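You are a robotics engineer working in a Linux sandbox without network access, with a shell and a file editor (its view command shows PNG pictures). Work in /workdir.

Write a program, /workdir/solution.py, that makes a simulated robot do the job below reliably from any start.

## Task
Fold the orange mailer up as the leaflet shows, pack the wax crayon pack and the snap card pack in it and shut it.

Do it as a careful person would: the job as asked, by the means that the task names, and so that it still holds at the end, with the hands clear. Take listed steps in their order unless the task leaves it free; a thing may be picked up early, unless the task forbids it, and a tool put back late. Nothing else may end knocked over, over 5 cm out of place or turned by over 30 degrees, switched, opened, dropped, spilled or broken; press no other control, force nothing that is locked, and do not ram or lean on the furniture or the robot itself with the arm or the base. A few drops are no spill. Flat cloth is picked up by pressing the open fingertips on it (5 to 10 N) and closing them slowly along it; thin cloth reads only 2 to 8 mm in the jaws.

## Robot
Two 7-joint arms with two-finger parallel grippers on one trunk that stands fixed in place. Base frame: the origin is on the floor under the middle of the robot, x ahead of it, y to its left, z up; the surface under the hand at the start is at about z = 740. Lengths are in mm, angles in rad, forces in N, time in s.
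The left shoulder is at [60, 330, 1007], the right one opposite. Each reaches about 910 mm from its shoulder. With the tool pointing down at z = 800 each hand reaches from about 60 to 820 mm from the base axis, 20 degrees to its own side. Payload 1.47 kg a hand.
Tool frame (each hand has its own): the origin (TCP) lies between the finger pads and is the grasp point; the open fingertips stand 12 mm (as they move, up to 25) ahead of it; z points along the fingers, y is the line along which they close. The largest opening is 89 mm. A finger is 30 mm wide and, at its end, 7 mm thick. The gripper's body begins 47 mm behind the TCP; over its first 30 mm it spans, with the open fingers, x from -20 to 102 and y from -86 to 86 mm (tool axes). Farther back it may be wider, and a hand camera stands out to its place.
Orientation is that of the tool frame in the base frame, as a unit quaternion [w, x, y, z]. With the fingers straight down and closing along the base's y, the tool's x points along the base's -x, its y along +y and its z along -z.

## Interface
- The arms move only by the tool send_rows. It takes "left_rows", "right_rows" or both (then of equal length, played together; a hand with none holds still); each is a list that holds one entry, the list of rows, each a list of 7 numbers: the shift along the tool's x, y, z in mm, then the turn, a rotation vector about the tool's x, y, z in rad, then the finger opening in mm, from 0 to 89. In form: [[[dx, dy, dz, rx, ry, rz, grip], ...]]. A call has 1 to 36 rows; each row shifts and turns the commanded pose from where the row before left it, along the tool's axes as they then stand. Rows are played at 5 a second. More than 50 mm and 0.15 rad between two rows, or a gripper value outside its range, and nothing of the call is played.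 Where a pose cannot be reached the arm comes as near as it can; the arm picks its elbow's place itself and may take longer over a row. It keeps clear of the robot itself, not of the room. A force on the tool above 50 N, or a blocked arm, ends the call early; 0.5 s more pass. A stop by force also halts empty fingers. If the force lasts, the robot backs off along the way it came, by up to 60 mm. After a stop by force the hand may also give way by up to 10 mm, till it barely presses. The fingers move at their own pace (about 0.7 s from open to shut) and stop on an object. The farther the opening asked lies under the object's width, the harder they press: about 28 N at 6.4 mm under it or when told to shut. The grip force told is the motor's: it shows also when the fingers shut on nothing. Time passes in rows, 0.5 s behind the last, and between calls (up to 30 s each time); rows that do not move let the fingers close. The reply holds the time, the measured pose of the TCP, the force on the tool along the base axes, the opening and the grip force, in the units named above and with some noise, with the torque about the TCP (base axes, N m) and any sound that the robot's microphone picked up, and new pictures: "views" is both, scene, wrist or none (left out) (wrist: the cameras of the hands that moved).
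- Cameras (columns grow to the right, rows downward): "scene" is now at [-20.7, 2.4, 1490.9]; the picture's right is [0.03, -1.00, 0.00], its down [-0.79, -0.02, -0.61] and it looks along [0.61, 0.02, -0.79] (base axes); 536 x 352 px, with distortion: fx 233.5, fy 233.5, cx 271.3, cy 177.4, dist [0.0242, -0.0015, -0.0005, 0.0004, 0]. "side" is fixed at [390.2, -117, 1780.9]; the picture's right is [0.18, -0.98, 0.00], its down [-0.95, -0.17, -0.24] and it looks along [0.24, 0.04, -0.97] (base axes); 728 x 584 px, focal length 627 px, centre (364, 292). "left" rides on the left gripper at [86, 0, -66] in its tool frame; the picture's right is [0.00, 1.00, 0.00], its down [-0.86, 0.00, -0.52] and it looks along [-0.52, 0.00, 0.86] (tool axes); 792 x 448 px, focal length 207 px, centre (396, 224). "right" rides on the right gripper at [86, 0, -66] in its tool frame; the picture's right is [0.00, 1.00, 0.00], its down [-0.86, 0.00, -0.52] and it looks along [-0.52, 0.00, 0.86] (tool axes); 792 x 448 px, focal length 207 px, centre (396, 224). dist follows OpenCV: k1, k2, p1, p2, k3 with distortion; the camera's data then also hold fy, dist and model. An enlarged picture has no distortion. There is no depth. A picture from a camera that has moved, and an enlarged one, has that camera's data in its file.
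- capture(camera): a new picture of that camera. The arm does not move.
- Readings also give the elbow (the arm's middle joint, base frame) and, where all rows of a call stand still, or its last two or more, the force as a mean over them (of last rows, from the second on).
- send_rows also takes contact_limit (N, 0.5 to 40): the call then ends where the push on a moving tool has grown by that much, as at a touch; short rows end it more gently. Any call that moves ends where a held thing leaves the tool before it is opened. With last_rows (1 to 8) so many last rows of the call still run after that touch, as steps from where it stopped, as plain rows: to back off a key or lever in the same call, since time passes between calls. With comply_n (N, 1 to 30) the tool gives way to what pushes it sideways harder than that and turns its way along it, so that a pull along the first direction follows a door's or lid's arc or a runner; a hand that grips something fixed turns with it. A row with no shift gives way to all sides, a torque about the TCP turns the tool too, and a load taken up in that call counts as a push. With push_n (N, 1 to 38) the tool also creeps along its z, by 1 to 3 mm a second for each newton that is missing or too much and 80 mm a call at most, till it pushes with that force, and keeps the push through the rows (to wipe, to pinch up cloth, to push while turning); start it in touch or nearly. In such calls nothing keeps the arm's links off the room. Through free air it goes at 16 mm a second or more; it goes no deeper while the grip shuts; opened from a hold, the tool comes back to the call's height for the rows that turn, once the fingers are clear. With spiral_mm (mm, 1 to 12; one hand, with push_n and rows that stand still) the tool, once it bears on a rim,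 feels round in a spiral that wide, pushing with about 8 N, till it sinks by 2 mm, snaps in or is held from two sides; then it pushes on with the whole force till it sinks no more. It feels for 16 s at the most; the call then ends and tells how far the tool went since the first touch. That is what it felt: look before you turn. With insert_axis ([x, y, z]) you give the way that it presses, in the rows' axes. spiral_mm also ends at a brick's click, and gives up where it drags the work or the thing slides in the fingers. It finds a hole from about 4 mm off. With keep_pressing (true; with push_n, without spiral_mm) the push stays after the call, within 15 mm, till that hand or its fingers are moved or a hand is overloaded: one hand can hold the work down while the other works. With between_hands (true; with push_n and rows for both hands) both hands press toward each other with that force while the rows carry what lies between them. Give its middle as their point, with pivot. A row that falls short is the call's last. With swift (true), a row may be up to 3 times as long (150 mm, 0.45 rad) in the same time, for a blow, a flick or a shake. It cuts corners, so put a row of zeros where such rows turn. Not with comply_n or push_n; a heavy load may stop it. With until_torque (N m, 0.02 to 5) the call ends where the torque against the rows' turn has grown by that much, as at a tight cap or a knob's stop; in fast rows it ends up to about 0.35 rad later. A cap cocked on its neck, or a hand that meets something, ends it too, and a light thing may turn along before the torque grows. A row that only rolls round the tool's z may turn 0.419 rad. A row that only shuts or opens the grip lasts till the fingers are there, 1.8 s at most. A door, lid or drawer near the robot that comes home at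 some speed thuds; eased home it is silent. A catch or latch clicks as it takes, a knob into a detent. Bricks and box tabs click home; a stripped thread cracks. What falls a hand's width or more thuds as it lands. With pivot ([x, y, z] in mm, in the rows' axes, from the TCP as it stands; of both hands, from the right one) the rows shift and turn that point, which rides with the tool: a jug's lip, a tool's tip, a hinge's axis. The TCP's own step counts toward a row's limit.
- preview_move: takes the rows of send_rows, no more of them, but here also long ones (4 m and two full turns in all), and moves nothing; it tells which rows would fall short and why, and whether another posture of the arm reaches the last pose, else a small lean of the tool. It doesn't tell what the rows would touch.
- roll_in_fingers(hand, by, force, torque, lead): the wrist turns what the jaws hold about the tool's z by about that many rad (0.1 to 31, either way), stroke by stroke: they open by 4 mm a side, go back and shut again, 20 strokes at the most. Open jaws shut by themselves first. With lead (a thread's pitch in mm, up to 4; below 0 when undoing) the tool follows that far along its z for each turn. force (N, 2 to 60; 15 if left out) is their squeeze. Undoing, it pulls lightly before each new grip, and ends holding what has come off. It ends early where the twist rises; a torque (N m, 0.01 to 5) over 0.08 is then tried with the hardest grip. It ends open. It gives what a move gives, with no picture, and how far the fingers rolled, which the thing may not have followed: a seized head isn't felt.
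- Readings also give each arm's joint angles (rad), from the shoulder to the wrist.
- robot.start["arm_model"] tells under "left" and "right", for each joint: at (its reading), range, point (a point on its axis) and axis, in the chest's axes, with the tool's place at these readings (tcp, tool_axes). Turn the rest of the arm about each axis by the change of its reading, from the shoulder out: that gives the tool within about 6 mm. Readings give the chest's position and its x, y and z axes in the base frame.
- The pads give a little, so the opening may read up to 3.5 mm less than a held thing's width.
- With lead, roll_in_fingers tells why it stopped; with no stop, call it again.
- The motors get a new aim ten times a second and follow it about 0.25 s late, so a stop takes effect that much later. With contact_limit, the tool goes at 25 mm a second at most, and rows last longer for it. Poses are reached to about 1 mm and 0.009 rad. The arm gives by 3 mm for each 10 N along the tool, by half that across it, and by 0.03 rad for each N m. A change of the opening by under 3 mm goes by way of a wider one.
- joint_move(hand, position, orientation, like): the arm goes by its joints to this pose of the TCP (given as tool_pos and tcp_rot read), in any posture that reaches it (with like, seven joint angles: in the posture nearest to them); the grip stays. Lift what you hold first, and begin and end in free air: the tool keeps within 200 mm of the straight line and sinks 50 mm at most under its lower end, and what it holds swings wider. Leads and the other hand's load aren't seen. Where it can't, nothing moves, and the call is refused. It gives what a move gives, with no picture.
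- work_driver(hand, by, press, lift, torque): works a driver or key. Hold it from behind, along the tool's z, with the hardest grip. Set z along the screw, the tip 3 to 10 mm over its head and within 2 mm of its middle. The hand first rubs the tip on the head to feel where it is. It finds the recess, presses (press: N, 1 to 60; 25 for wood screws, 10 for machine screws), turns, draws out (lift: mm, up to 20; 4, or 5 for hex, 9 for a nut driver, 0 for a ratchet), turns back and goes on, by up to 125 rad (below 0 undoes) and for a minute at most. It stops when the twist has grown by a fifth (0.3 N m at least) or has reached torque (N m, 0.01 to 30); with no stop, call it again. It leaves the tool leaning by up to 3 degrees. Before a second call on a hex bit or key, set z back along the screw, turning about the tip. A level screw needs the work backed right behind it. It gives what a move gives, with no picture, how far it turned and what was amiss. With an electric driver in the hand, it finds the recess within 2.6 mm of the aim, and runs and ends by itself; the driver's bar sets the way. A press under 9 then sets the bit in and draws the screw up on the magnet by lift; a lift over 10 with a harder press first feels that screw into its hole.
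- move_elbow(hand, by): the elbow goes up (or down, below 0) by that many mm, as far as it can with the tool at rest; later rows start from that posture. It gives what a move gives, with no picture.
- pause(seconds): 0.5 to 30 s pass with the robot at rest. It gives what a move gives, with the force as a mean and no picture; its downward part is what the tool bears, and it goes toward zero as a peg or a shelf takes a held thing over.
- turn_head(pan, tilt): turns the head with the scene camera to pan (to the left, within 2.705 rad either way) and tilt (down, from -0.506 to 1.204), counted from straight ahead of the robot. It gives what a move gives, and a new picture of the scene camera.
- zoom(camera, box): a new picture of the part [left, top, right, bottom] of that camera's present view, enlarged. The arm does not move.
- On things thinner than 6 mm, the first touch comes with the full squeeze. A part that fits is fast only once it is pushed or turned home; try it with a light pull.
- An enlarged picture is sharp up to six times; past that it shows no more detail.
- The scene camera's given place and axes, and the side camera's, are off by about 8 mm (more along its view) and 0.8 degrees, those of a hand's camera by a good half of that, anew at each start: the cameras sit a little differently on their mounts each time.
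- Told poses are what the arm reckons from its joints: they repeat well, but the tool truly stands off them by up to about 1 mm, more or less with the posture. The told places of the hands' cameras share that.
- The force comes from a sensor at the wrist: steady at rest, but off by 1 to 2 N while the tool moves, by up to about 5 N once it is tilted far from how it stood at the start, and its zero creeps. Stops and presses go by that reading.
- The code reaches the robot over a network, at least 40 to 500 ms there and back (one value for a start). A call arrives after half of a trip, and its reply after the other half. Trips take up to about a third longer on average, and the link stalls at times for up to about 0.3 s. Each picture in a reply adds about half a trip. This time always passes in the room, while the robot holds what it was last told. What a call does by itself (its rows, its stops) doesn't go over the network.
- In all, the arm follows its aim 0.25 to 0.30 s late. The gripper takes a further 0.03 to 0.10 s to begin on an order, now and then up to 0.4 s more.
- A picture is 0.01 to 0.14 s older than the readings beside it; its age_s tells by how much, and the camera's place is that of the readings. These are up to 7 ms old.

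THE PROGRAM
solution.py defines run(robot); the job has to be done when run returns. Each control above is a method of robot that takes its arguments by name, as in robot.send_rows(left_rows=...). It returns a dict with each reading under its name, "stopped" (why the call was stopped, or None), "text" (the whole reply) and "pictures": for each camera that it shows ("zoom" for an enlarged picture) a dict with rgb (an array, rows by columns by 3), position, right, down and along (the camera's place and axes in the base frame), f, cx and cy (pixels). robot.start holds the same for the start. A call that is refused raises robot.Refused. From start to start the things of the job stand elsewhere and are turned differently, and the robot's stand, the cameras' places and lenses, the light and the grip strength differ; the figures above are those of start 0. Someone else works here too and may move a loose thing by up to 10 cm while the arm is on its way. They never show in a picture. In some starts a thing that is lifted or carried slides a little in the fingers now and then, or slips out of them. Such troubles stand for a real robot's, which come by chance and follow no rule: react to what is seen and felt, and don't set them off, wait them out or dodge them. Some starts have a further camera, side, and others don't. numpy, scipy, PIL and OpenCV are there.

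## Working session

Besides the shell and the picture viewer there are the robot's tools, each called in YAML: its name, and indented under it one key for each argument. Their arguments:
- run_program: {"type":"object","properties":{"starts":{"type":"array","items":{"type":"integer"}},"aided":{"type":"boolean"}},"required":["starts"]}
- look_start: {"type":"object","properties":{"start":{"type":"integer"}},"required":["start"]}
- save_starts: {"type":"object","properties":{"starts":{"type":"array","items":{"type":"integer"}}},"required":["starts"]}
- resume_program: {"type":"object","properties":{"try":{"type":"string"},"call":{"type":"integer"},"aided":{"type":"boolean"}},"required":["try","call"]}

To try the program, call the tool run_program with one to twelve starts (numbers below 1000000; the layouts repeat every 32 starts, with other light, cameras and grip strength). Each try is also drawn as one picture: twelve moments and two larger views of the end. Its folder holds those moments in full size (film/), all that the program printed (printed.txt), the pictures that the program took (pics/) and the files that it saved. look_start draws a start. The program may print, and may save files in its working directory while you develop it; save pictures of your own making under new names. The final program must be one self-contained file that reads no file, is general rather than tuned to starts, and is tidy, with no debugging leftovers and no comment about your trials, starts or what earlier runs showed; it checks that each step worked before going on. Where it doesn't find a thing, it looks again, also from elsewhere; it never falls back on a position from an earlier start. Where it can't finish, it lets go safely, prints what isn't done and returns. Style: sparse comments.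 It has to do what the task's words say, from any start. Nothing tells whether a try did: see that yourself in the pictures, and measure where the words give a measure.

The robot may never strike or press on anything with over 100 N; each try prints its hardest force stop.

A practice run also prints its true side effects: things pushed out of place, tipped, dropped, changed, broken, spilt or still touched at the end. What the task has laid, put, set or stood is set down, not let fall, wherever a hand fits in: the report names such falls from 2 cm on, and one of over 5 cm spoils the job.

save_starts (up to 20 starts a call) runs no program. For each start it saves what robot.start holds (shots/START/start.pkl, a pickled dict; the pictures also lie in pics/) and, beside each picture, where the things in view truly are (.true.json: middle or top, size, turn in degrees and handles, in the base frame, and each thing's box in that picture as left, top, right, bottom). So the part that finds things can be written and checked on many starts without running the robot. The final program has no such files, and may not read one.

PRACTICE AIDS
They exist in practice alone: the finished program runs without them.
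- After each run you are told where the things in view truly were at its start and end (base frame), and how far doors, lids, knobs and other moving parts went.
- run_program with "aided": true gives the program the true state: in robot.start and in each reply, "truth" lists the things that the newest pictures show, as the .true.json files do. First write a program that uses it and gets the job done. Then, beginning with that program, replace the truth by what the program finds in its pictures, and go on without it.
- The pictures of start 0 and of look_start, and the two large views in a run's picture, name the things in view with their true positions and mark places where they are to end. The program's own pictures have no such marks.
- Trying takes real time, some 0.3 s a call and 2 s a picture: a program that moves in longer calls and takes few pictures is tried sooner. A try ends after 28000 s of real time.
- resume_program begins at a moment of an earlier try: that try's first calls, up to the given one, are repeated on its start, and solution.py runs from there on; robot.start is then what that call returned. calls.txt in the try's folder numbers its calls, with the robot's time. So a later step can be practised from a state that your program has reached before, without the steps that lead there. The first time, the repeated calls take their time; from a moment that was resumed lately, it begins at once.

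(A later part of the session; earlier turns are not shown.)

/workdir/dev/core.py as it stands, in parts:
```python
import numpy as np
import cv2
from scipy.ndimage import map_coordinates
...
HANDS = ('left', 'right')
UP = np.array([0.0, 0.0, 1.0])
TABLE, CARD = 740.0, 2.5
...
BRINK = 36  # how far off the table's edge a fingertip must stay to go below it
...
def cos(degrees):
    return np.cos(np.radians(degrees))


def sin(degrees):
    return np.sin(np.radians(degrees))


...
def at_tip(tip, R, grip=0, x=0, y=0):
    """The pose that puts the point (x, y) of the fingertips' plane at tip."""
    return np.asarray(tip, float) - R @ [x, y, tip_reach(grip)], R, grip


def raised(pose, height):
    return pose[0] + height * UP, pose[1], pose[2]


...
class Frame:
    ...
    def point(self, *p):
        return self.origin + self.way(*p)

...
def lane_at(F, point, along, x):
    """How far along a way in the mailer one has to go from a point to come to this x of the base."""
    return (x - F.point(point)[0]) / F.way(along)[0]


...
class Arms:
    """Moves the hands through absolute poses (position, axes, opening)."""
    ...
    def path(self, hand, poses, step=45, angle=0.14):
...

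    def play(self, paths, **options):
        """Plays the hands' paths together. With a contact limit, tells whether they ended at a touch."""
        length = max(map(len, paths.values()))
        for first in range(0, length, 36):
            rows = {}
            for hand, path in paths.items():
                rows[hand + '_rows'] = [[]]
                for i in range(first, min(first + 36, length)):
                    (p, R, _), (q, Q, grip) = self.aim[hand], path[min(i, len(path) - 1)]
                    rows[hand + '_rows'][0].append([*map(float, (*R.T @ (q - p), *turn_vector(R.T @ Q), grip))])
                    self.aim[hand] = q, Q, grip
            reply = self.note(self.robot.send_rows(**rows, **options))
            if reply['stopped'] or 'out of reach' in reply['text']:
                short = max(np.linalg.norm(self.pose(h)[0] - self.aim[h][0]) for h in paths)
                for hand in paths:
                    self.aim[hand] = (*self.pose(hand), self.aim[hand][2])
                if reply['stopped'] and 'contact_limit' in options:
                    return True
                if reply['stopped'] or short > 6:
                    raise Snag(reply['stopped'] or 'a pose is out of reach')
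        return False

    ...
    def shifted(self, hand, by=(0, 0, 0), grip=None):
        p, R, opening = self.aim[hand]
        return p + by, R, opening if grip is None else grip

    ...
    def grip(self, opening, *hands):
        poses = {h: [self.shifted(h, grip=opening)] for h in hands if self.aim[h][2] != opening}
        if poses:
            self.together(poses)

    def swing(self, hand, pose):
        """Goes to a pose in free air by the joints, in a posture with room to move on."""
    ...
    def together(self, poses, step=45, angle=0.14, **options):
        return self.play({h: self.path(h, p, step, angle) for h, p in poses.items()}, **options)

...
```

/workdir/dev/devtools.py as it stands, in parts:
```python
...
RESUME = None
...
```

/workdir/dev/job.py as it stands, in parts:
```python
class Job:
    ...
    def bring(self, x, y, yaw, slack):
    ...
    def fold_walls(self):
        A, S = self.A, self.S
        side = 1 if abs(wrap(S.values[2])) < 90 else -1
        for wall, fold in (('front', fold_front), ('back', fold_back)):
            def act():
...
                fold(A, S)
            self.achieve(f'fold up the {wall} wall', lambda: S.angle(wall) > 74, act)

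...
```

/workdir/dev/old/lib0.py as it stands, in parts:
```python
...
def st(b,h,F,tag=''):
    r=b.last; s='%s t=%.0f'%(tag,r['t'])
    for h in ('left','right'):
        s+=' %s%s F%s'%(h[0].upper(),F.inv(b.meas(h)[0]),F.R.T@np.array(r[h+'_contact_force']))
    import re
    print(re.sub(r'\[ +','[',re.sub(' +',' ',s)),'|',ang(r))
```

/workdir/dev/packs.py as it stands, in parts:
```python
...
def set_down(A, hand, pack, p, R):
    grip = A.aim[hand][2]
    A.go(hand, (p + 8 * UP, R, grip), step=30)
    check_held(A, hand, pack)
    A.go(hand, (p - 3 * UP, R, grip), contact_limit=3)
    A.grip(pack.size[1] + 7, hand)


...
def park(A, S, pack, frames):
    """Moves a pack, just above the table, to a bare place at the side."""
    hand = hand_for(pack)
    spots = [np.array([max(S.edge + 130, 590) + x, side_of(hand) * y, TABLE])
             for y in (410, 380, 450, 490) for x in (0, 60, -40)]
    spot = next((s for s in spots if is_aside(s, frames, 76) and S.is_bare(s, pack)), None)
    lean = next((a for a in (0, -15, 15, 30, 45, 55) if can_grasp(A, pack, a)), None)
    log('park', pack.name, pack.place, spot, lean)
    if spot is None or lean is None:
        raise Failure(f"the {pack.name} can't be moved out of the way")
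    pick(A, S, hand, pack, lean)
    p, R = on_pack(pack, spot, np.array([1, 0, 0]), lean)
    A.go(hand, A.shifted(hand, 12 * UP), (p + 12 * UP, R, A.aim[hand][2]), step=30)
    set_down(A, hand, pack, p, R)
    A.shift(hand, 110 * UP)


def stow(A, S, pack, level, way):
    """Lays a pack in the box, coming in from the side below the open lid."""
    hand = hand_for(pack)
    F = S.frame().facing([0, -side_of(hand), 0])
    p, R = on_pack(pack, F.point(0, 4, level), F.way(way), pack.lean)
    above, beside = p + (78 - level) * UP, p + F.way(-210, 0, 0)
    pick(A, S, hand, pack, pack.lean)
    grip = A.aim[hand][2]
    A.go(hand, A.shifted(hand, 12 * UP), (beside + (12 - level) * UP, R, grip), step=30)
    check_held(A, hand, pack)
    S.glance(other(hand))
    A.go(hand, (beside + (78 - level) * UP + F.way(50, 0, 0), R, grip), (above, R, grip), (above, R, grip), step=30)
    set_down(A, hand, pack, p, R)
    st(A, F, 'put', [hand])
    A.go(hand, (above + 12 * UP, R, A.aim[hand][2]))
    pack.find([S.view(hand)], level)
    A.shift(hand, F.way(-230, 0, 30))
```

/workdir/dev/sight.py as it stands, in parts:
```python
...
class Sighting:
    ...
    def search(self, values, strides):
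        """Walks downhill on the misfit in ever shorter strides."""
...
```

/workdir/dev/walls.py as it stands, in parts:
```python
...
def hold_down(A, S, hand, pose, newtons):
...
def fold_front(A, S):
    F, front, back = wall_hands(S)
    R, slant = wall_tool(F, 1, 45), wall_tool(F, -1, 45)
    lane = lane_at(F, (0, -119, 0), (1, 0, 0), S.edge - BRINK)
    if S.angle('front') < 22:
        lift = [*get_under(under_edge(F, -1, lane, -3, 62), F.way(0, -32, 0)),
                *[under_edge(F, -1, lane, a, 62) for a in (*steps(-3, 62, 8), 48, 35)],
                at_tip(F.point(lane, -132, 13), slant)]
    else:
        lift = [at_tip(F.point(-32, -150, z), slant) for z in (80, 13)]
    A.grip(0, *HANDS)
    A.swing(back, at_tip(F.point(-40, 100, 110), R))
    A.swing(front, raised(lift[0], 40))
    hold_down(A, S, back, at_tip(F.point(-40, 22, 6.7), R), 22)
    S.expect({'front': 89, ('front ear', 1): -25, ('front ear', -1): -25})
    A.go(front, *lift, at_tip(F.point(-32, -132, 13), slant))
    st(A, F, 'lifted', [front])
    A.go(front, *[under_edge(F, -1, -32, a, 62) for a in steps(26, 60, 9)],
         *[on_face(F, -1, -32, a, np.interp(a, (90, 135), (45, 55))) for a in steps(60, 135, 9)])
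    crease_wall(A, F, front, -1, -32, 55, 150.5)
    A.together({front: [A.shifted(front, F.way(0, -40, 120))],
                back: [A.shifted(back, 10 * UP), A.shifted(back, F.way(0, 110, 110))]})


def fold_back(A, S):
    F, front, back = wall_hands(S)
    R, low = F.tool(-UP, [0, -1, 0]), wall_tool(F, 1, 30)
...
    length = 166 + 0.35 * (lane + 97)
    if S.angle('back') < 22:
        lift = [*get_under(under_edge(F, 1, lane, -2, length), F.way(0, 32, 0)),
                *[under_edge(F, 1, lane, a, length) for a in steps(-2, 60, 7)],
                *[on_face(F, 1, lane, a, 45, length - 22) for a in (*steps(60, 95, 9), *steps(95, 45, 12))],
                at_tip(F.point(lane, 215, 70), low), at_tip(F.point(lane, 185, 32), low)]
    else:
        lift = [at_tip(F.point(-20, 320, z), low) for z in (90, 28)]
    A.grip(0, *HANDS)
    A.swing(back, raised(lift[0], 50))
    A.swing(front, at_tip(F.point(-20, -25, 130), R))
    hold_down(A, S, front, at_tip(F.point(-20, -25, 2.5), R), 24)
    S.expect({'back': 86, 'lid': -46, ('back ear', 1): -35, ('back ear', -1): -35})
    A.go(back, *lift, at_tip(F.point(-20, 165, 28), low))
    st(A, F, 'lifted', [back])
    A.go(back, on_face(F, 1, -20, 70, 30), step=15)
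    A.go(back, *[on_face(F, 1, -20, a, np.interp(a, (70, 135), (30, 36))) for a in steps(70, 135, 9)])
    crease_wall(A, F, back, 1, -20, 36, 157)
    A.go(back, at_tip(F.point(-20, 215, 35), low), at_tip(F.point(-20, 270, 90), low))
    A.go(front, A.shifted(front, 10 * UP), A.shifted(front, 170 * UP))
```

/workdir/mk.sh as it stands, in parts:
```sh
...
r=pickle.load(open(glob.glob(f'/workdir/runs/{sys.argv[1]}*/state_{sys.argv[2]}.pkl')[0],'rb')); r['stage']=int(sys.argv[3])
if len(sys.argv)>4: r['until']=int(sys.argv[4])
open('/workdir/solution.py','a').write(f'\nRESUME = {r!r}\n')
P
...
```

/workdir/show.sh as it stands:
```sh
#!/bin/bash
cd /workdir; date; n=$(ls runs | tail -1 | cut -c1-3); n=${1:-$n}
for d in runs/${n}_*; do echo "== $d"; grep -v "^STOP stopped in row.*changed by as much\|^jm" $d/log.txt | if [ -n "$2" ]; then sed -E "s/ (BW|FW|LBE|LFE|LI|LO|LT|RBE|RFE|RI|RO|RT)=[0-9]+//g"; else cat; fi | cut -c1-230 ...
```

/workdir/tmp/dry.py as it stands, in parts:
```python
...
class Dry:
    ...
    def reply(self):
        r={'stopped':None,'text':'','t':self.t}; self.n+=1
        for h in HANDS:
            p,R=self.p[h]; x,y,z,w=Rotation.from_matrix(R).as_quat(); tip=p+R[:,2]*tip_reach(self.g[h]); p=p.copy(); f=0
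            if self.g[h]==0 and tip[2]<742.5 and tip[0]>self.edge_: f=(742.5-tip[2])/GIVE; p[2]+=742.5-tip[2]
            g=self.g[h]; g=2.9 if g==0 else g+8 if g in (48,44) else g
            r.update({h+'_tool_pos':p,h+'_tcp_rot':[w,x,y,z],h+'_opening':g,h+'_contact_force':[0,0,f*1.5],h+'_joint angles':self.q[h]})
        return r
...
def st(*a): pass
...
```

View /workdir/runs/040_start0/film.png

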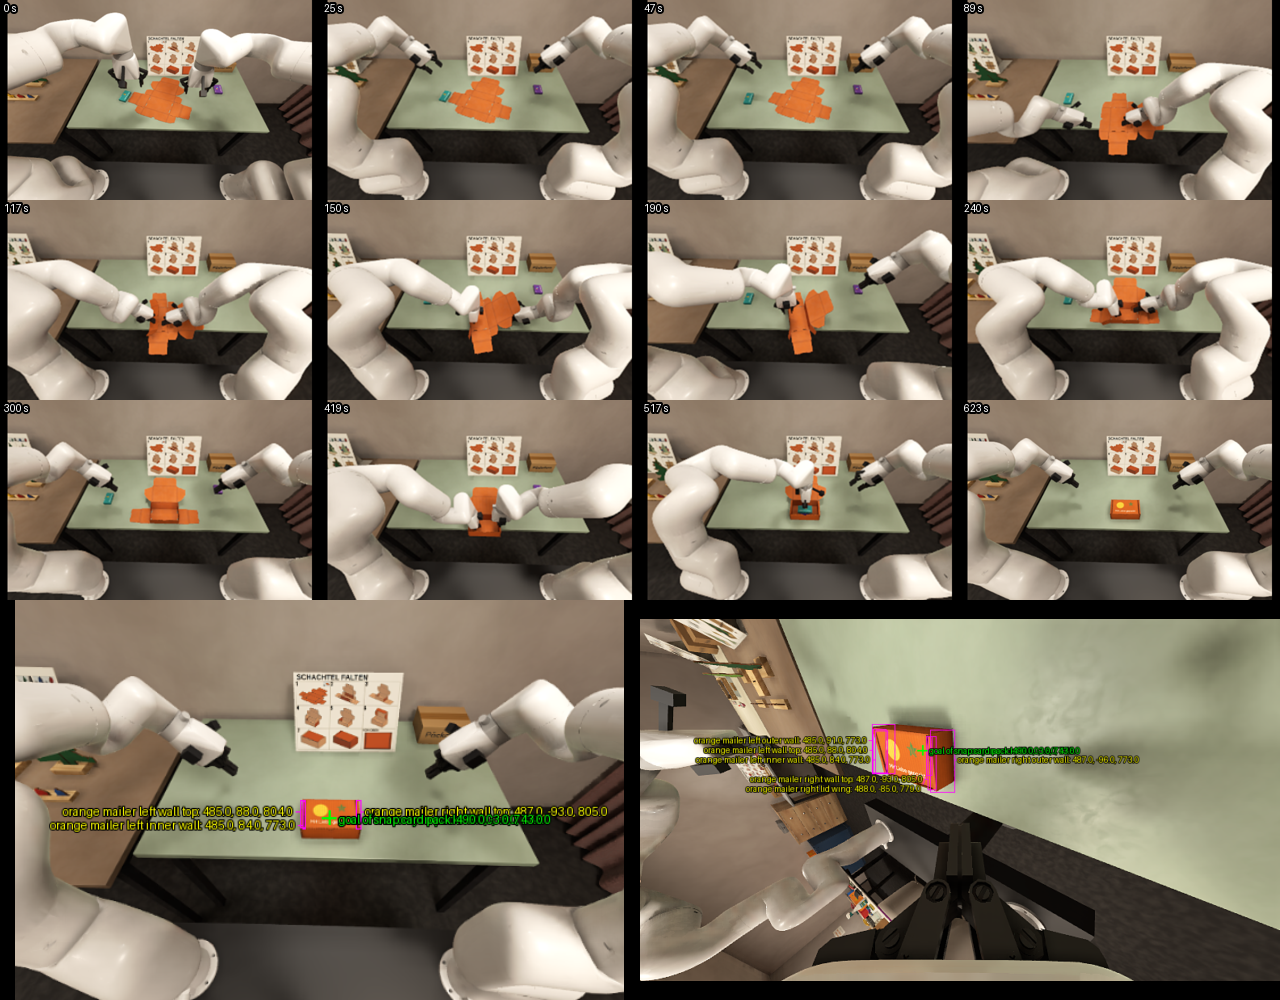

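```bash
cd /workdir && for s in 20 21; do echo == $s; grep -v "^ pack\|^ glance\|^hold\|^e160\|^MARK move\|^ look\|^grasp\|^park\|^down c.. \|^aim 15" runs/040_start$s/log.txt | cut -c1-170; done; grep -h "glance" runs/040_start*/log.txt | tr -d '[]' | awk '{printf "%s,%s,%s(%s) ", $2,$3,$4,$5}'; grep -h "lifted\|back.*y-\?[0-9]* t" runs/0[23]*/log.txt | grep "BW" | head -8 | cut -c1-200
```

```text
== 20
 blank [574.5 121. 32. ] 0.000 [3.6 -2.4 2.6 -0.2 0.3 -0.2] [-3.9 0.5 2.3 -0.2 0.3 0.6]
 blank [575.8 120.1 31.4] 0.000 [5.4 -1.1 3.9 -0.2 -0.1 0.2] [-2.4 2.9 0.5 0.3 -0.3 0.9]
edge 359.0
JUMP 34 wax crayon pack [724.0, 336.0, 749.0] [743.0, 343.0, 749.0]
stroke 29 [(149.5, 74.5), (-149.5, -74.5)] 0 0
moved [429. -40.] 0 c56 L[149 74 0] F[2 1 3] R[-150 -75 0] F[0 0 0] | 430,-41,741 y1 t0 | 
MARK slide the mailer into place call 61 t=107 427,-41,742 y1 t0 | 
lifted c69 R[-32 -133 13] F[0 0 0] | 428,-41,741 y1 t0 | FW=25
MARK fold up the front wall call 86 t=155 428,-37,742 y2 t0 | FW=87 LFE=-12 RFE=-12
lifted c94 L[-19 169 30] F[-6 10 6] e4 | 441,-50,741 y-12 t0 | BW=36
aim 161 reached 149 c98 L[-20 26 24] F[-6 14 17] e7 | 441,-56,741 y-14 t0 | BW=141 LBE=-12 RBE=-12 lid=-76
aim 169 reached 154 c100 L[-20 23 22] F[-7 16 20] e9 | 442,-56,741 y-14 t0 | BW=147 LBE=-28 RBE=-28 lid=-83
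aim 172 reached 157 c102 L[-20 22 20] F[-7 16 21] e9 | 442,-56,741 y-14 t0 | LBE=-36 RBE=-36 lid=-86
aim 172 reached 158 c104 L[-20 22 19] F[-7 14 18] e8 | 442,-56,741 y-14 t0 | BW=151 LBE=-44 RBE=-44
aim 171 reached 158 c106 L[-20 21 19] F[-6 12 16] e7 | 442,-56,741 y-14 t0 | lid=-88
MARK fold up the back wall call 113 t=214 440,-55,741 y-14 t0 | BW=82 LBE=-23 RBE=-23 lid=-46
pinch c119 R[-30 -57 38] F[0 0 0] o2.8 | 440,-60,742 y-15 t0 | FW=90
MARK slide the mailer into place call 126 t=236 455,-2,741 y-91 t0 | BW=76 FW=87
MARK fold in the ears call 147 t=283 455,-2,741 y-91 t0 | RBE=88
MARK fold in the ears call 167 t=330 456,-2,741 y-91 t0 | LBE=87 LW=1
pinch c173 R[-30 -57 38] F[0 0 1] o2.8 | 447,-3,742 y-92 t0 | FW=90
MARK slide the mailer into place call 180 t=354 365,-1,741 y-91 t0 | 
nudged c191 L[55 215 135] F[-1 -1 0] | 366,0,741 y-91 t0 | BW=84 lid=-43
open c193 L[125 -15 89] F[0 -1 0] o48.0 | 366,0,741 y-91 t0 | LI=4 LO=82 LT=5
STOP 195 stopped in row 6 (left hand): the held thing left the tool; the commanded pose is now the measured one
SNAG roll in the side walls stopped in row 6 (left hand): the held thing left the tool; the commanded pose is now the measured one
 search 0.027
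MARK roll in the side walls call 203 t=409 367,1,741 y-91 t0 | LI=31 LO=49 LT=49
FAILED failed to roll in the side walls
== 21
 blank [665.3 187. 109.1] 0.000 [0.6 -0.8 -7.3 -0.4 0.1 -0.1] [-0.9 1.3 4.6 -0.3 -0. 0.3]
 blank [662.7 181.4 108.9] 0.000 [-2.3 -2.8 -8.5 -0.3 -0.3 -0. ] [-4.9 -2.2 3.6 -0.3 -0.1 0.4]
edge 410.0
stroke 42 [(149.5, -74.5), (-85, 245.5)] 0 0
moved [480. 40.] -180 c38 L[150 -76 0] F[0 0 0] R[-85 246 0] F[-1 1 3] | 491,37,742 y176 t0 | 
MARK slide the mailer into place call 43 t=71 490,37,742 y176 t0 | 
stroke 3 [(149.5, -74.5), (-149.5, 74.5)] 0 0
moved [480. 40.] -180 c51 L[150 -75 -1] F[0 0 0] R[-150 74 0] F[1 2 3] | 482,41,741 y179 t0 | 
MARK slide the mailer into place call 56 t=90 481,41,742 y179 t0 | 
lifted c64 L[-32 -132 13] F[-1 0 0] | 482,42,741 y179 t0 | FW=20 RFE=13
aim 160 reached 150 c73 L[-31 -22 23] F[-4 -5 12] e6 | 485,37,741 y178 t0 | 
aim 160 reached 150 c75 L[-31 -22 23] F[-3 -5 11] e6 | 485,37,741 y178 t0 | 
MARK fold up the front wall call 81 t=130 482,37,742 y178 t0 | FW=87 LFE=-11 RFE=-8
lifted c89 R[-19 170 29] F[-5 9 5] e5 | 494,51,741 y-168 t0 | BW=35
aim 161 reached 147 c93 R[-16 28 24] F[-1 13 12] e10 | 497,62,741 y-166 t0 | BW=132 lid=-67
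aim 169 reached 152 c95 R[-17 26 22] F[-3 14 18] e11 | 497,62,741 y-166 t0 | BW=138 LBE=-7 RBE=-7 lid=-76
aim 174 reached 154 c97 R[-17 25 21] F[-4 15 20] e12 | 497,62,741 y-166 t0 | BW=141 LBE=-13 RBE=-13 lid=-79
aim 176 reached 156 c99 R[-17 24 20] F[-5 15 22] e13 | 497,62,741 y-166 t0 | LBE=-18 RBE=-18
aim 178 reached 157 c101 R[-17 23 19] F[-5 15 23] e12 | 497,62,741 y-166 t0 | BW=144 LBE=-22 RBE=-22 lid=-83
MARK fold up the back wall call 108 t=179 494,61,742 y-166 t0 | BW=77 LBE=-7 RBE=-7 lid=-42
pinch c114 L[-30 -58 37] F[-1 0 0] o2.9 | 493,67,742 y-166 t0 | FW=90
MARK slide the mailer into place call 121 t=197 485,2,741 y-90 t0 | BW=72 FW=87
MARK fold in the ears call 142 t=238 485,2,741 y-90 t0 | RBE=85 RW=1
MARK fold in the ears call 162 t=280 486,2,741 y-90 t0 | LBE=85
pinch c168 R[-30 -57 38] F[0 0 2] o2.9 | 477,2,741 y-90 t0 | FW=90
MARK slide the mailer into place call 175 t=299 416,1,741 y-90 t0 | FW=87 lid=-45
nudged c186 L[55 215 134] F[-1 -1 0] | 417,1,741 y-90 t0 | BW=70
open c188 L[125 -15 89] F[0 -1 0] o48.1 | 417,1,741 y-90 t0 | LI=4 LO=81 LT=5
g30 c190 L[76 -14 33] F[1 -7 22] e11 o36.9 | 417,1,741 y-90 t0 | LBE=90 LI=107 LO=90 LT=34
g0 c191 L[82 -14 34] F[-11 1 1] e7 o36.5 | 417,7,741 y-90 t0 | LI=110 LT=30
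down c192 L[82 -14 33] F[-3 -9 27] e15 o35.9 | 417,7,741 y-90 t0 | 
down c193 L[83 -14 32] F[1 -12 36] e17 o35.1 | 417,7,741 y-90 t0 | 
top c195 L[81 -14 71] F[-5 -9 25] e15 | 417,7,741 y-90 t0 | LBE=101 LI=81 LO=58
 search 0.012
MARK roll in the side walls call 201 t=349 416,5,741 y-90 t0 | LBE=85 LI=63 LO=50
FAILED failed to roll in the side walls
2.,0.1,0.3(0.002) 0.9,-0.4,-0.6(0.000) 2.5,-0.,-0.2(0.000) -0.8,0.8,0.(0.000) 0.7,1.6,-0.1(0.000) 0.,1.2,-0.1(0.000) -0.,-0.1,0.1(0.000) -0.1,0.9,-0.1(0.000) 0.5,1.2,-0.1(0.001) -1.1,-0.3,-0.(0.000) -1.4,-1.4,-0.(0.000) -1.2,2.7,0.1(0.000) -2.8,3.3,0.4(0.000) 1.1,1.2,0.4(0.001) 0.8,2.3,0.4(0.002) 1.4,-0.6,0.1(0.000) 0.1,-0.7,0.2(0.000) -0.4,1.8,-0.1(0.000) 0.1,-0.3,-0.1(0.000) 1.3,-1.,0.3(0.006) 0.,-0.1,-0.1(0.000) -0.,0.3,0.1(0.002) 3.3,2.,0.5(0.000) 1.4,3.1,0.1(0.000) -6.,3.7,0.3(0.000) 2.2,1.6,0.(0.000) 0.6,3.2,0.2(0.000) 2.2,6.6,0.3(0.007) 1.2,2.,0.2(0.000) 0.9,1.7,-0.3(0.012) 0.1,-0.2,-0.4(0.002) 1.4,0.1,-0.5(0.000) 1.3,-1.,-0.3(0.000) -2.1,0.7,0.2(0.000) 0.4,1.,-0.1(0.000) 1.9,0.7,0.(0.000) 2.7,-0.5,0.2(0.010) 2.1,1.1,0.1(0.000) 1.3,1.1,0.2(0.004) 2.5,-0.2,0.4(0.000) 1.4,-0.8,0.2(0.000) 2.,0.2,0.3(0.000) -0.,1.4,-0.(0.002) -0.5,-0.7,0.(0.002) 0.3,-0.4,0.1(0.001) 0.9,-0.4,0.(0.001) back t=480 L[43 77 47] F[-0.5 0.9 4. ] R[59 -70 120] F[-0. -0.4 -0.2] o2.9 | 483,-4,741 y-90 t0 | BW=91 FW=90 LI=87 LW=88 LO=90 LT=93 lid=53 RI=90 RW=88 RO=90 RT=90 TF=48
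back t=477 L[42 74 53] F[0.1 3. 2.8] R[60 -66 128] F[-0. -2.5 0. ] o2.9 | 482,-4,741 y-90 t0 | BW=91 FW=90 LI=87 LW=88 LO=90 LT=93 lid=50 RI=90 RW=88 RO=90 RT=90 TF=49
MARK fold up the back wall call 97 t=180 443,-67,742 y-7 t0 | BW=34 TF=-37
lifted c137 L[-20 166 29] F[1 2 1] | 436,-43,741 y-1 t0 | BW=52 TF=-108
MARK fold up the back wall call 156 t=278 435,-45,741 y-1 t0 | BW=86 LBE=-32 RBE=-32 TF=-59 lid=-43
```

```bash
cd /workdir && ls runs/040_start3/film | head -20; grep -v "^ pack\|^ glance" runs/040_start3/log.txt | cut -c1-150 | head -24; cat dev/util.py
```

```text
00_0s.png
01_15s.png
02_32s.png
03_47s.png
04_64s.png
05_85s.png
06_96s.png
07_115s.png
08_129s.png
09_145s.png
10_173s.png
11_189s.png
 blank [604. 75.6 70.4] 0.000 [3.3 -1.8 8.8 -0.3 0.4 0.1] [-3. 0. -2.6 -0.1 0.2 0.2]
 blank [602.3 75.3 70.2] 0.000 [2.5 -2.9 7.8 -0.1 0.3 0.2] [-1.8 -2.8 -3.2 -0.3 0. 0.2]
edge 311.0
park snap card pack [506.7 -317.4 7.4 0. ] [590. -410. 740.] 0
grasp c19 R[-400 -43 5] F[0 0 0] o56.2 | 602,76,741 y70 t0 | 
 look [602.3 75.5 70.2] 0.000 err [0.3 -0.5 0.2] 
MARK move the snap card pack aside call 28 t=37 602,76,741 y70 t0 | 
stroke 38 [(149.5, 74.5), (-149.5, -74.5)] 0 0
down c35 L[158 82 0] F[0 2 3] R[-157 -83 0] F[-1 1 4] | 602,76,741 y70 t0 | 
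moved [394. -40.] 0 c38 L[150 74 0] F[2 0 3] R[-149 -75 -1] F[1 0 0] | 397,-40,742 y1 t0 | 
 look [393.5 -40.2 0.7] 0.000 err [-0.5 -0.2 -0.3] 
MARK slide the mailer into place call 43 t=64 394,-40,742 y1 t0 | 
hold c50 L[-39 21 7] F[-2 1 20] e11 | 395,-41,741 y1 t0 | 
lifted c51 R[-32 -132 13] F[1 0 0] | 395,-41,741 y1 t0 | LFE=33
aim 154 reached 154 c54 R[-32 -22 20] F[0 0 0] | 395,-41,741 y1 t0 | 
aim 151 reached 151 c56 R[-32 -23 22] F[1 0 0] | 395,-41,741 y1 t0 | 
aim 150 reached 151 c58 R[-32 -23 22] F[0 0 0] | 395,-41,741 y1 t0 | 
aim 150 reached 151 c60 R[-32 -23 22] F[0 0 0] | 395,-41,741 y1 t0 | 
aim 150 reached 150 c62 R[-33 -23 23] F[0 0 0] | 395,-41,741 y1 t0 | 
 search 0.080
 look [392.8 -39.3 0.6] 0.000 err [-0.2 -0.3 -0.4] 
MARK fold up the front wall call 68 t=105 393,-39,741 y1 t0 | 
hold c75 L[-40 21 7] F[-2 1 20] e10 | 394,-40,741 y1 t0 | 
lifted c76 R[-32 -132 13] F[1 1 0] | 394,-40,741 y1 t0 | 
import json,glob,numpy as np,cv2,sys,os
def load(f):
    p=json.load(open(f.replace('.png','.json')))
    for k in('position','right','down','along'): p[k]=np.array(p[k])
    p['rgb']=cv2.imread(f)[...,::-1].copy(); return p
def proj(p,P):
    d=P-np.asarray(p['position']); z=d@np.asarray(p['along']); x=d@np.asarray(p['right'])/z; y=d@np.asarray(p['down'])/z
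    if 'dist' in p:
        k1,k2,p1,p2,k3=p['dist']; r2=x*x+y*y; g=1+k1*r2+k2*r2*r2+k3*r2**3
        x,y=x*g+2*p1*x*y+p2*(r2+2*x*x), y*g+p1*(r2+2*y*y)+2*p2*x*y
    return np.stack([p['f']*x+p['cx'],p.get('fy',p['f'])*y+p['cy']],-1)
def plane(p,o,eu,ev,ur,vr,s):
    us=np.arange(ur[0],ur[1],1/s); vs=np.arange(vr[1],vr[0],-1/s)
    P=np.asarray(o,float)+us[None,:,None]*np.asarray(eu,float)+vs[:,None,None]*np.asarray(ev,float)
    uv=proj(p,P).astype(np.float32)
    return cv2.remap(p['rgb'],uv[...,0],uv[...,1],cv2.INTER_LINEAR)
def grid(im,ur,vr,s,step=10,lab=20):
    im=im.copy(); ov=im.copy()
    for u in range(int(np.ceil(ur[0]/step))*step,int(ur[1]),step):
        x=int(round((u-ur[0])*s)); cv2.line(ov,(x,0),(x,im.shape[0]),(0,0,255) if u%50==0 else (255,255,255),1)
    for v in range(int(np.ceil(vr[0]/step))*step,int(vr[1]),step):
        y=int(round((vr[1]-v)*s)); cv2.line(ov,(0,y),(im.shape[1],y),(0,0,255) if v%50==0 else (255,255,255),1)
    im=cv2.addWeighted(im,0.7,ov,0.3,0)
    for u in range(int(np.ceil(ur[0]/lab))*lab,int(ur[1]),lab): cv2.putText(im,str(u),(int((u-ur[0])*s)-10,12),0,0.4,(255,255,0),1)
    for v in range(int(np.ceil(vr[0]/lab))*lab,int(vr[1]),lab): cv2.putText(im,str(v),(2,int((vr[1]-v)*s)+4),0,0.4,(255,255,0),1)
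    return im
def sheet(files,out,cols=3,w=640):
    ims=[]
    for f in files:
        i=cv2.imread(f); i=cv2.resize(i,(w,int(i.shape[0]*w/i.shape[1])),interpolation=cv2.INTER_AREA); cv2.putText(i,os.path.basename(f)[:-4],(4,16),0,0.55,(0,255,255),1); ims.append(i)
    H=max(i.shape[0] for i in ims); ims=[np.pad(i,((0,H-i.shape[0]),(0,0),(0,0))) for i in ims]
    while len(ims)%cols: ims.append(np.zeros_like(ims[0]))
    cv2.imwrite(out,np.vstack([np.hstack(ims[k:k+cols]) for k in range(0,len(ims),cols)]))
```

View /workdir/runs/040_start3/film.png

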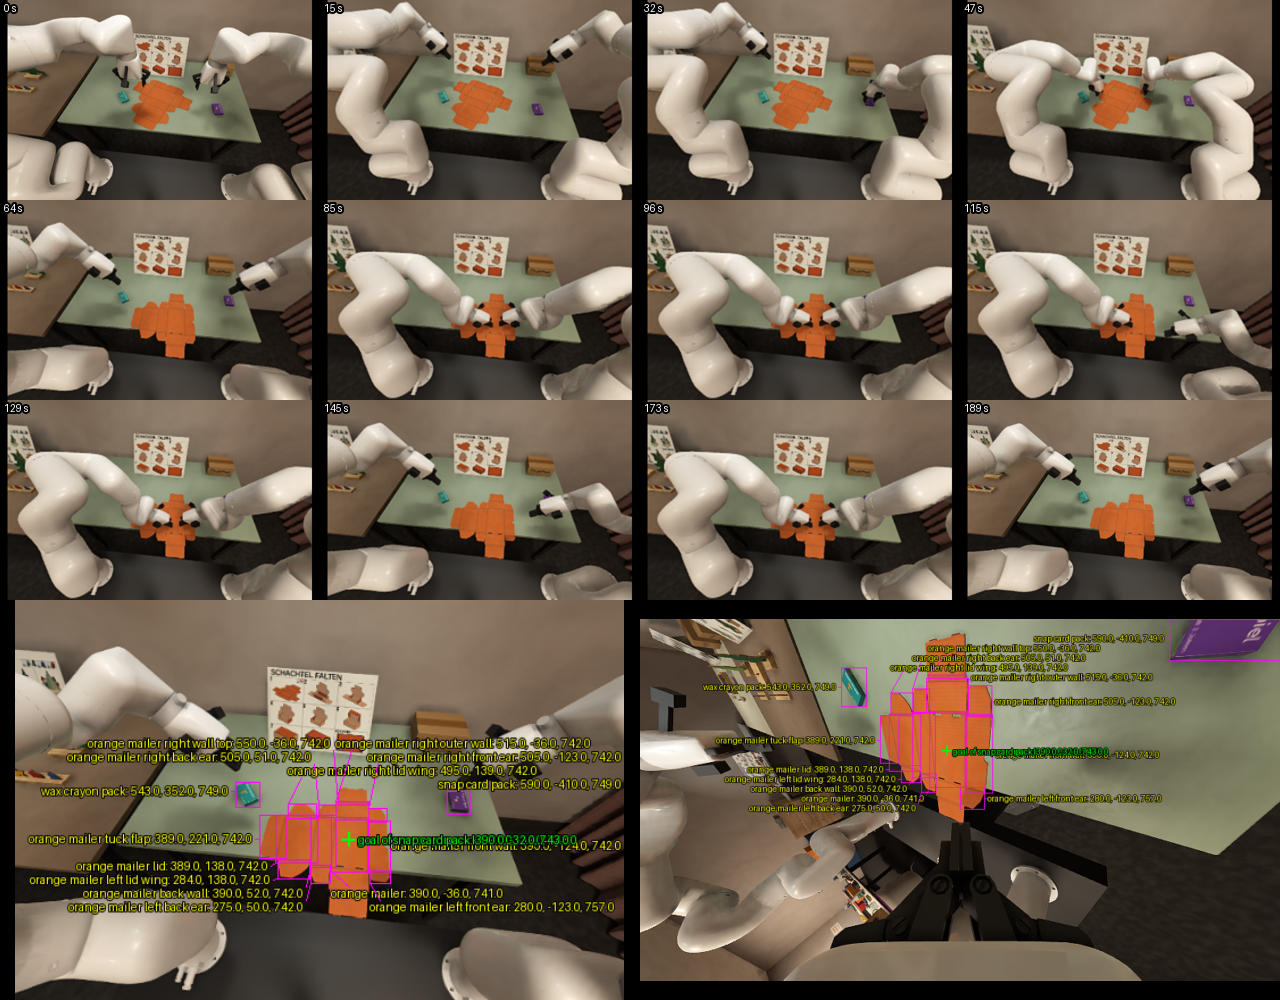

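```bash
cd /workdir && python3 - <<'P'
def sub(f,a,b,n=1):
    s=open(f).read(); assert s.count(a)>=1,(f,a); open(f,'w').write(s.replace(a,b) if n==0 else s.replace(a,b,n))
sub('dev/core.py','import numpy as np\n','import re\n\nimport numpy as np\n')
sub('dev/core.py','def play(self, paths, **options):','def play(self, paths, carrying=False, **options):')
sub('dev/core.py','''                if reply['stopped'] and 'contact_limit' in options:
''','''                slip = re.search(r'row (\\d+).*held thing left', reply['stopped'] or '')
                if slip and not carrying:
                    row = first + int(slip[1]) - 1
                    return self.together({h: path[min(row, len(path) - 1):] for h, path in paths.items()}, **options)
                if reply['stopped'] and 'contact_limit' in options and not slip:
''')
sub('dev/packs.py',"A.go(hand, (p + 8 * UP, R, grip), step=30)","A.go(hand, (p + 8 * UP, R, grip), step=30, carrying=True)")
sub('dev/packs.py',"(p + 12 * UP, R, A.aim[hand][2]), step=30)","(p + 12 * UP, R, A.aim[hand][2]), step=30, carrying=True)")
sub('dev/packs.py',"(beside + (12 - level) * UP, R, grip), step=30)","(beside + (12 - level) * UP, R, grip), step=30, carrying=True)")
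sub('dev/packs.py',"(above, R, grip), (above, R, grip), step=30)","(above, R, grip), (above, R, grip),\n         step=30, carrying=True)")
sub('dev/walls.py','''    A.grip(0, *HANDS)
    A.swing(back, raised(lift[0], 50))
    A.swing(front, at_tip(F.point(-20, -25, 130), R))
    hold_down(A, S, front, at_tip(F.point(-20, -25, 2.5), R), 24)
''','''    A.together({back: [A.shifted(back, grip=0)], front: [A.shifted(front, grip=80)]})
    A.swing(back, raised(lift[0], 50))
    A.swing(front, at_tip(F.point(-10, -25, 130), R))
    hold_down(A, S, front, at_tip(F.point(-10, -25, CARD), R, 80), 24)
    stepwise(A, F, back)
''')
sub('dev/walls.py','''    st(A, F, 'lifted', [back])
''','''    st(A, F, 'lifted', [back])
    stepwise()
''')
sub('dev/walls.py',"    lane = min(lane_at(F, (0, 215, 0), (1, 0, 0), S.edge - BRINK), -105)","    lane = min(lane_at(F, (0, 215, 0), (1, 0, 0), S.edge - BRINK), -106)")
sub('dev/job.py','''        for wall, fold in (('front', fold_front), ('back', fold_back)):
            def act():
                self.bring(max(S.edge + 70, 394), -40 * side, -90 + 90 * side, 6)
''','''        for wall, fold, u, v, twist in (('front', fold_front, 101, 119, 14), ('back', fold_back, 108, -215, -5)):
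            def act():
                self.bring(S.edge - BRINK + u * cos(twist) + v * sin(twist), -40 * side, -90 + (90 - twist) * side, 5)
''')
open('dev/devtools.py','a').write('''
_go = Arms.go
def stepwise(A=None, F=None, hand=None):
    def go(self, h, *poses, **k):
        for p in poses:
            _go(self, h, p, **k); st(A, F, 's', HANDS if hand is None else [hand])
    Arms.go = go if A and RESUME and RESUME.get('step') else _go
''')
s=open('mk.sh').read().replace("if len(sys.argv)>4: r['until']=int(sys.argv[4])","if len(sys.argv)>4: r['until']=int(sys.argv[4])\nr['step']=len(sys.argv)>5"); open('mk.sh','w').write(s)
P
./mk.sh && time python3 tmp/dry.py 0 3 4 20 21 24 2>&1 | grep -v "^  " | cut -c1-400; ./mk.sh 040_start14 68 1 2 step
```

```text
0 edge 360 t=219 calls 103 
3 edge 310 t=225 calls 104 watch:91 r dip0 off186; fold_front:68 r q4 83; fold_front:71 r q4 56; fold_back:93 l q4;  l q4
4 edge 310 t=218 calls 103 fold_front:68 l q4 82; fold_front:71 l q4 55; fold_back:93 r q4;  r q4
20 edge 360 t=242 calls 116 watch:91 l dip0 off214; watch:91 r dip0 off214
21 edge 410 t=227 calls 104 watch:91 l dip0 off274; watch:91 r dip0 off274
24 edge 510 t=244 calls 112 watch:91 l dip0 off274; watch:91 r dip0 off274; park:91 r sing
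real	0m12.615s
user	0m11.939s
sys	0m0.143s
```

resume_program:
  try: "040_start14"
  call: 68
  aided: true

```text
start 14: the program ran to its end; ended at 205 s after 72 calls; force stops 0; side effects: none; picture: runs/041_start14/film.png
truly, at the start (base frame, mm): orange mailer middle [572.0, 85.0, 741.0], turned -89.0 degrees; wax crayon pack middle [723.0, 440.0, 749.0], turned -125.0 degrees; orange mailer inside top [576.0, 85.0, 743.0], turned -89.0 degrees; snap card pack middle [698.0, -98.0, 749.0], turned 90.0 degrees; orange mailer right front ear middle [487.0, -31.0, 741.0], turned to -0.0 degrees (shut 90.0, open 0.0); orange mailer right inner wall middle [575.0, -109.0, 741.0], turned to 0.0 degrees (shut 90.0, open 0.0); orange mailer right wall top middle [574.0, -74.0, 741.0], turned to 0.0 degrees (shut 90.0, open 0.0); orange mailer right outer wall middle [574.0, -40.0, 741.0], turned to -0.0 degrees (shut 90.0, open 0.0); orange mailer front wall middle [484.0, 84.0, 741.0], turned to 0.0 degrees (shut 90.0, open 0.0); orange mailer right back ear middle [660.0, -28.0, 741.0], turned to 0.0 degrees (shut 90.0, open 0.0); orange mailer back wall middle [660.0, 87.0, 741.0], turned to -0.0 degrees (shut 90.0, open 0.0); orange mailer right lid wing middle [748.0, -17.0, 741.0], turned to 0.0 degrees (shut 90.0, open 0.0); orange mailer left front ear middle [483.0, 199.0, 741.0], turned to -0.0 degrees (shut 90.0, open 0.0); orange mailer left outer wall middle [570.0, 210.0, 741.0], turned to -0.0 degrees (shut 90.0, open 0.0); orange mailer lid middle [746.0, 88.0, 741.0], turned to -0.0 degrees (shut 90.0, open 0.0); orange mailer left back ear middle [657.0, 202.0, 741.0], turned to 0.0 degrees (shut 90.0, open 0.0)
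truly, at the end (base frame, mm): orange mailer middle [503.0, -43.0, 741.0], turned 5.0 degrees; wax crayon pack middle [723.0, 440.0, 749.0], turned -125.0 degrees; orange mailer inside top [503.0, -39.0, 743.0], turned 5.0 degrees; snap card pack middle [590.0, -410.0, 749.0], turned 0.0 degrees; orange mailer tuck flap middle [489.0, 129.0, 888.0], turned to -0.0 degrees (shut 90.0, open 0.0); orange mailer right lid wing middle [599.0, 72.0, 838.0], turned to 0.1 degrees (shut 90.0, open 0.0); orange mailer lid middle [494.0, 63.0, 838.0], turned to -46.7 degrees (shut 90.0, open 0.0); orange mailer front wall middle [508.0, -101.0, 773.0], turned to 86.7 degrees (shut 90.0, open 0.0); orange mailer left lid wing middle [389.0, 55.0, 838.0], turned to 1.2 degrees (shut 90.0, open 0.0); orange mailer right front ear middle [622.0, -96.0, 771.0], turned to -12.1 degrees (shut 90.0, open 0.0); orange mailer left front ear middle [394.0, -115.0, 771.0], turned to -12.1 degrees (shut 90.0, open 0.0); orange mailer right back ear middle [608.0, 39.0, 770.0], turned to -30.9 degrees (shut 90.0, open 0.0); orange mailer back wall middle [498.0, 17.0, 773.0], turned to 84.3 degrees (shut 90.0, open 0.0); orange mailer right outer wall middle [628.0, -32.0, 742.0], turned to 0.1 degrees (shut 90.0, open 0.0); orange mailer left back ear middle [386.0, 20.0, 770.0], turned to -30.9 degrees (shut 90.0, open 0.0); orange mailer left outer wall middle [378.0, -53.0, 742.0], turned to 0.1 degrees (shut 90.0, open 0.0)
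truly, parts that move: orange mailer right front ear turns from 90 (shut) to 0 (open) degrees: -0 at the start, -26.5 to -0 on the way, -12.1 at the end; orange mailer right inner wall turns from 90 (shut) to 0 (open) degrees: 0 at the start, -0.1 to 0 on the way, -0.1 at the end; orange mailer right wall top turns from 90 (shut) to 0 (open) degrees: 0 at the start, -0.1 to 0 on the way, -0.1 at the end; orange mailer right outer wall turns from 90 (shut) to 0 (open) degrees: -0 at the start, -0 to 0.5 on the way, 0.1 at the end; orange mailer front wall turns from 90 (shut) to 0 (open) degrees: 0 at the start, 0 to 146 on the way, 86.7 at the end; orange mailer right back ear turns from 90 (shut) to 0 (open) degrees: 0 at the start, -59.1 to 0.4 on the way, -30.9 at the end; orange mailer back wall turns from 90 (shut) to 0 (open) degrees: -0 at the start, -0 to 155.2 on the way, 84.3 at the end; orange mailer right lid wing turns from 90 (shut) to 0 (open) degrees: 0 at the start, 0 to 0.1 on the way, 0.1 at the end
The mailer is folded, packed and shut.
```

```bash
cd /workdir && ./show.sh
```

```text
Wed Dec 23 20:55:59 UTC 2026
== runs/041_start14
 glance [2.1 -0.7 -0.1] 0.000
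pinch c77 R[-30 -57 38] F[0 0 0] o2.8 | 480,-40,742 y0 t0 | FW=90 LFE=-12 RFE=-12
 look [498.5 -40.8 4.7] 0.000 err [-3.5 -0.8 -0.3] 
MARK slide the mailer into place call 84 t=130 502,-40,742 y5 t0 | FW=87
 glance [1.2 -0.1 0.1] 0.000
hold c92 R[-9 -25 2] F[-5 -3 24] e14 o82.3 | 502,-40,741 y5 t0 | 
s c93 L[-110 246 60] F[0 0 0] | 502,-40,741 y5 t0 | 
s c94 L[-109 246 15] F[0 -1 -1] | 502,-40,741 y5 t0 | 
s c95 L[-109 246 1] F[0 -1 0] | 502,-40,741 y5 t0 | 
s c96 L[-109 246 -9] F[0 0 0] | 502,-40,741 y5 t0 | 
s c97 L[-110 246 -19] F[1 0 0] | 502,-40,741 y5 t0 | 
s c98 L[-109 245 -29] F[0 0 0] | 502,-40,741 y5 t0 | 
s c99 L[-110 214 -29] F[0 0 0] | 502,-40,741 y5 t0 | 
s c100 L[-110 214 -10] F[1 0 0] | 502,-40,741 y5 t0 | 
s c101 L[-110 211 9] F[-1 2 -1] | 502,-40,741 y5 t0 | BW=7 LW=3 lid=5
s c102 L[-109 206 28] F[0 2 -1] | 502,-40,741 y5 t0 | BW=12 lid=8
s c103 L[-110 199 46] F[1 2 -1] | 502,-40,741 y5 t0 | BW=17 LW=6
s c104 L[-110 189 63] F[1 1 -1] | 502,-40,741 y5 t0 | BW=24 lid=11
s c105 L[-110 178 79] F[1 1 -1] | 502,-40,741 y5 t0 | BW=31
s c106 L[-110 165 93] F[1 1 -2] | 502,-40,741 y5 t0 | BW=38
s c107 L[-110 150 106] F[0 1 -1] | 502,-40,741 y5 t0 | BW=46
s c108 L[-110 134 117] F[0 1 -2] | 502,-40,741 y5 t0 | BW=54
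s c109 L[-110 114 129] F[1 1 -1] | 502,-40,741 y5 t0 | BW=63
s c110 L[-110 94 136] F[1 1 -1] | 502,-40,741 y5 t0 | BW=71
s c111 L[-109 72 140] F[1 1 -1] | 502,-40,741 y5 t0 | BW=80
s c112 L[-110 50 141] F[0 1 0] | 502,-40,741 y5 t0 | BW=89 lid=8
s c113 L[-110 75 140] F[0 0 0] | 502,-40,741 y5 t0 | BW=81 LW=4 lid=6
s c114 L[-109 99 135] F[0 0 0] | 502,-40,741 y5 t0 | BW=72
s c115 L[-110 122 125] F[0 0 0] | 502,-40,741 y5 t0 | BW=64
s c116 L[-109 143 112] F[0 0 0] | 502,-40,741 y5 t0 | BW=55 lid=3
s c117 L[-109 161 95] F[0 0 0] | 502,-40,741 y5 t0 | BW=46
s c118 L[-109 214 71] F[0 -1 0] | 502,-40,741 y5 t0 | BW=36
s c119 L[-109 185 32] F[0 0 0] | 502,-40,741 y5 t0 | 
s c120 L[-20 165 28] F[0 0 0] | 502,-40,741 y5 t0 | 
lifted c120 L[-20 165 28] F[0 0 0] | 502,-40,741 y5 t0 | 
aim 161 reached 146 c124 L[-18 25 27] F[-2 11 15] e10 | 504,-42,741 y5 t0 | BW=140 LBE=-11 RBE=-11 lid=-72
aim 169 reached 152 c126 L[-18 23 24] F[-3 12 18] e11 | 504,-42,741 y5 t0 | BW=146 LBE=-27 RBE=-27 lid=-80
aim 174 reached 157 c128 L[-17 21 21] F[-3 11 18] e10 | 504,-43,741 y5 t0 | BW=153 LBE=-50 RBE=-50 lid=-87
aim 174 reached 159 c130 L[-17 20 20] F[-2 9 15] e9 | 504,-43,741 y5 t0 | LBE=-58 RBE=-58
aim 172 reached 159 c132 L[-17 20 20] F[-1 8 12] e8 | 504,-43,741 y5 t0 | 
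STOP 135 stopped in row 4 (right hand): the held thing left the tool; the commanded pose is now the measured one
 look [500. -42.7 4.4] 0.000 err [-3. 0.3 -0.6] 
MARK fold up the back wall call 140 t=204 503,-43,741 y5 t0 | BW=84 LBE=-31 RBE=-31 lid=-47
DONE
```

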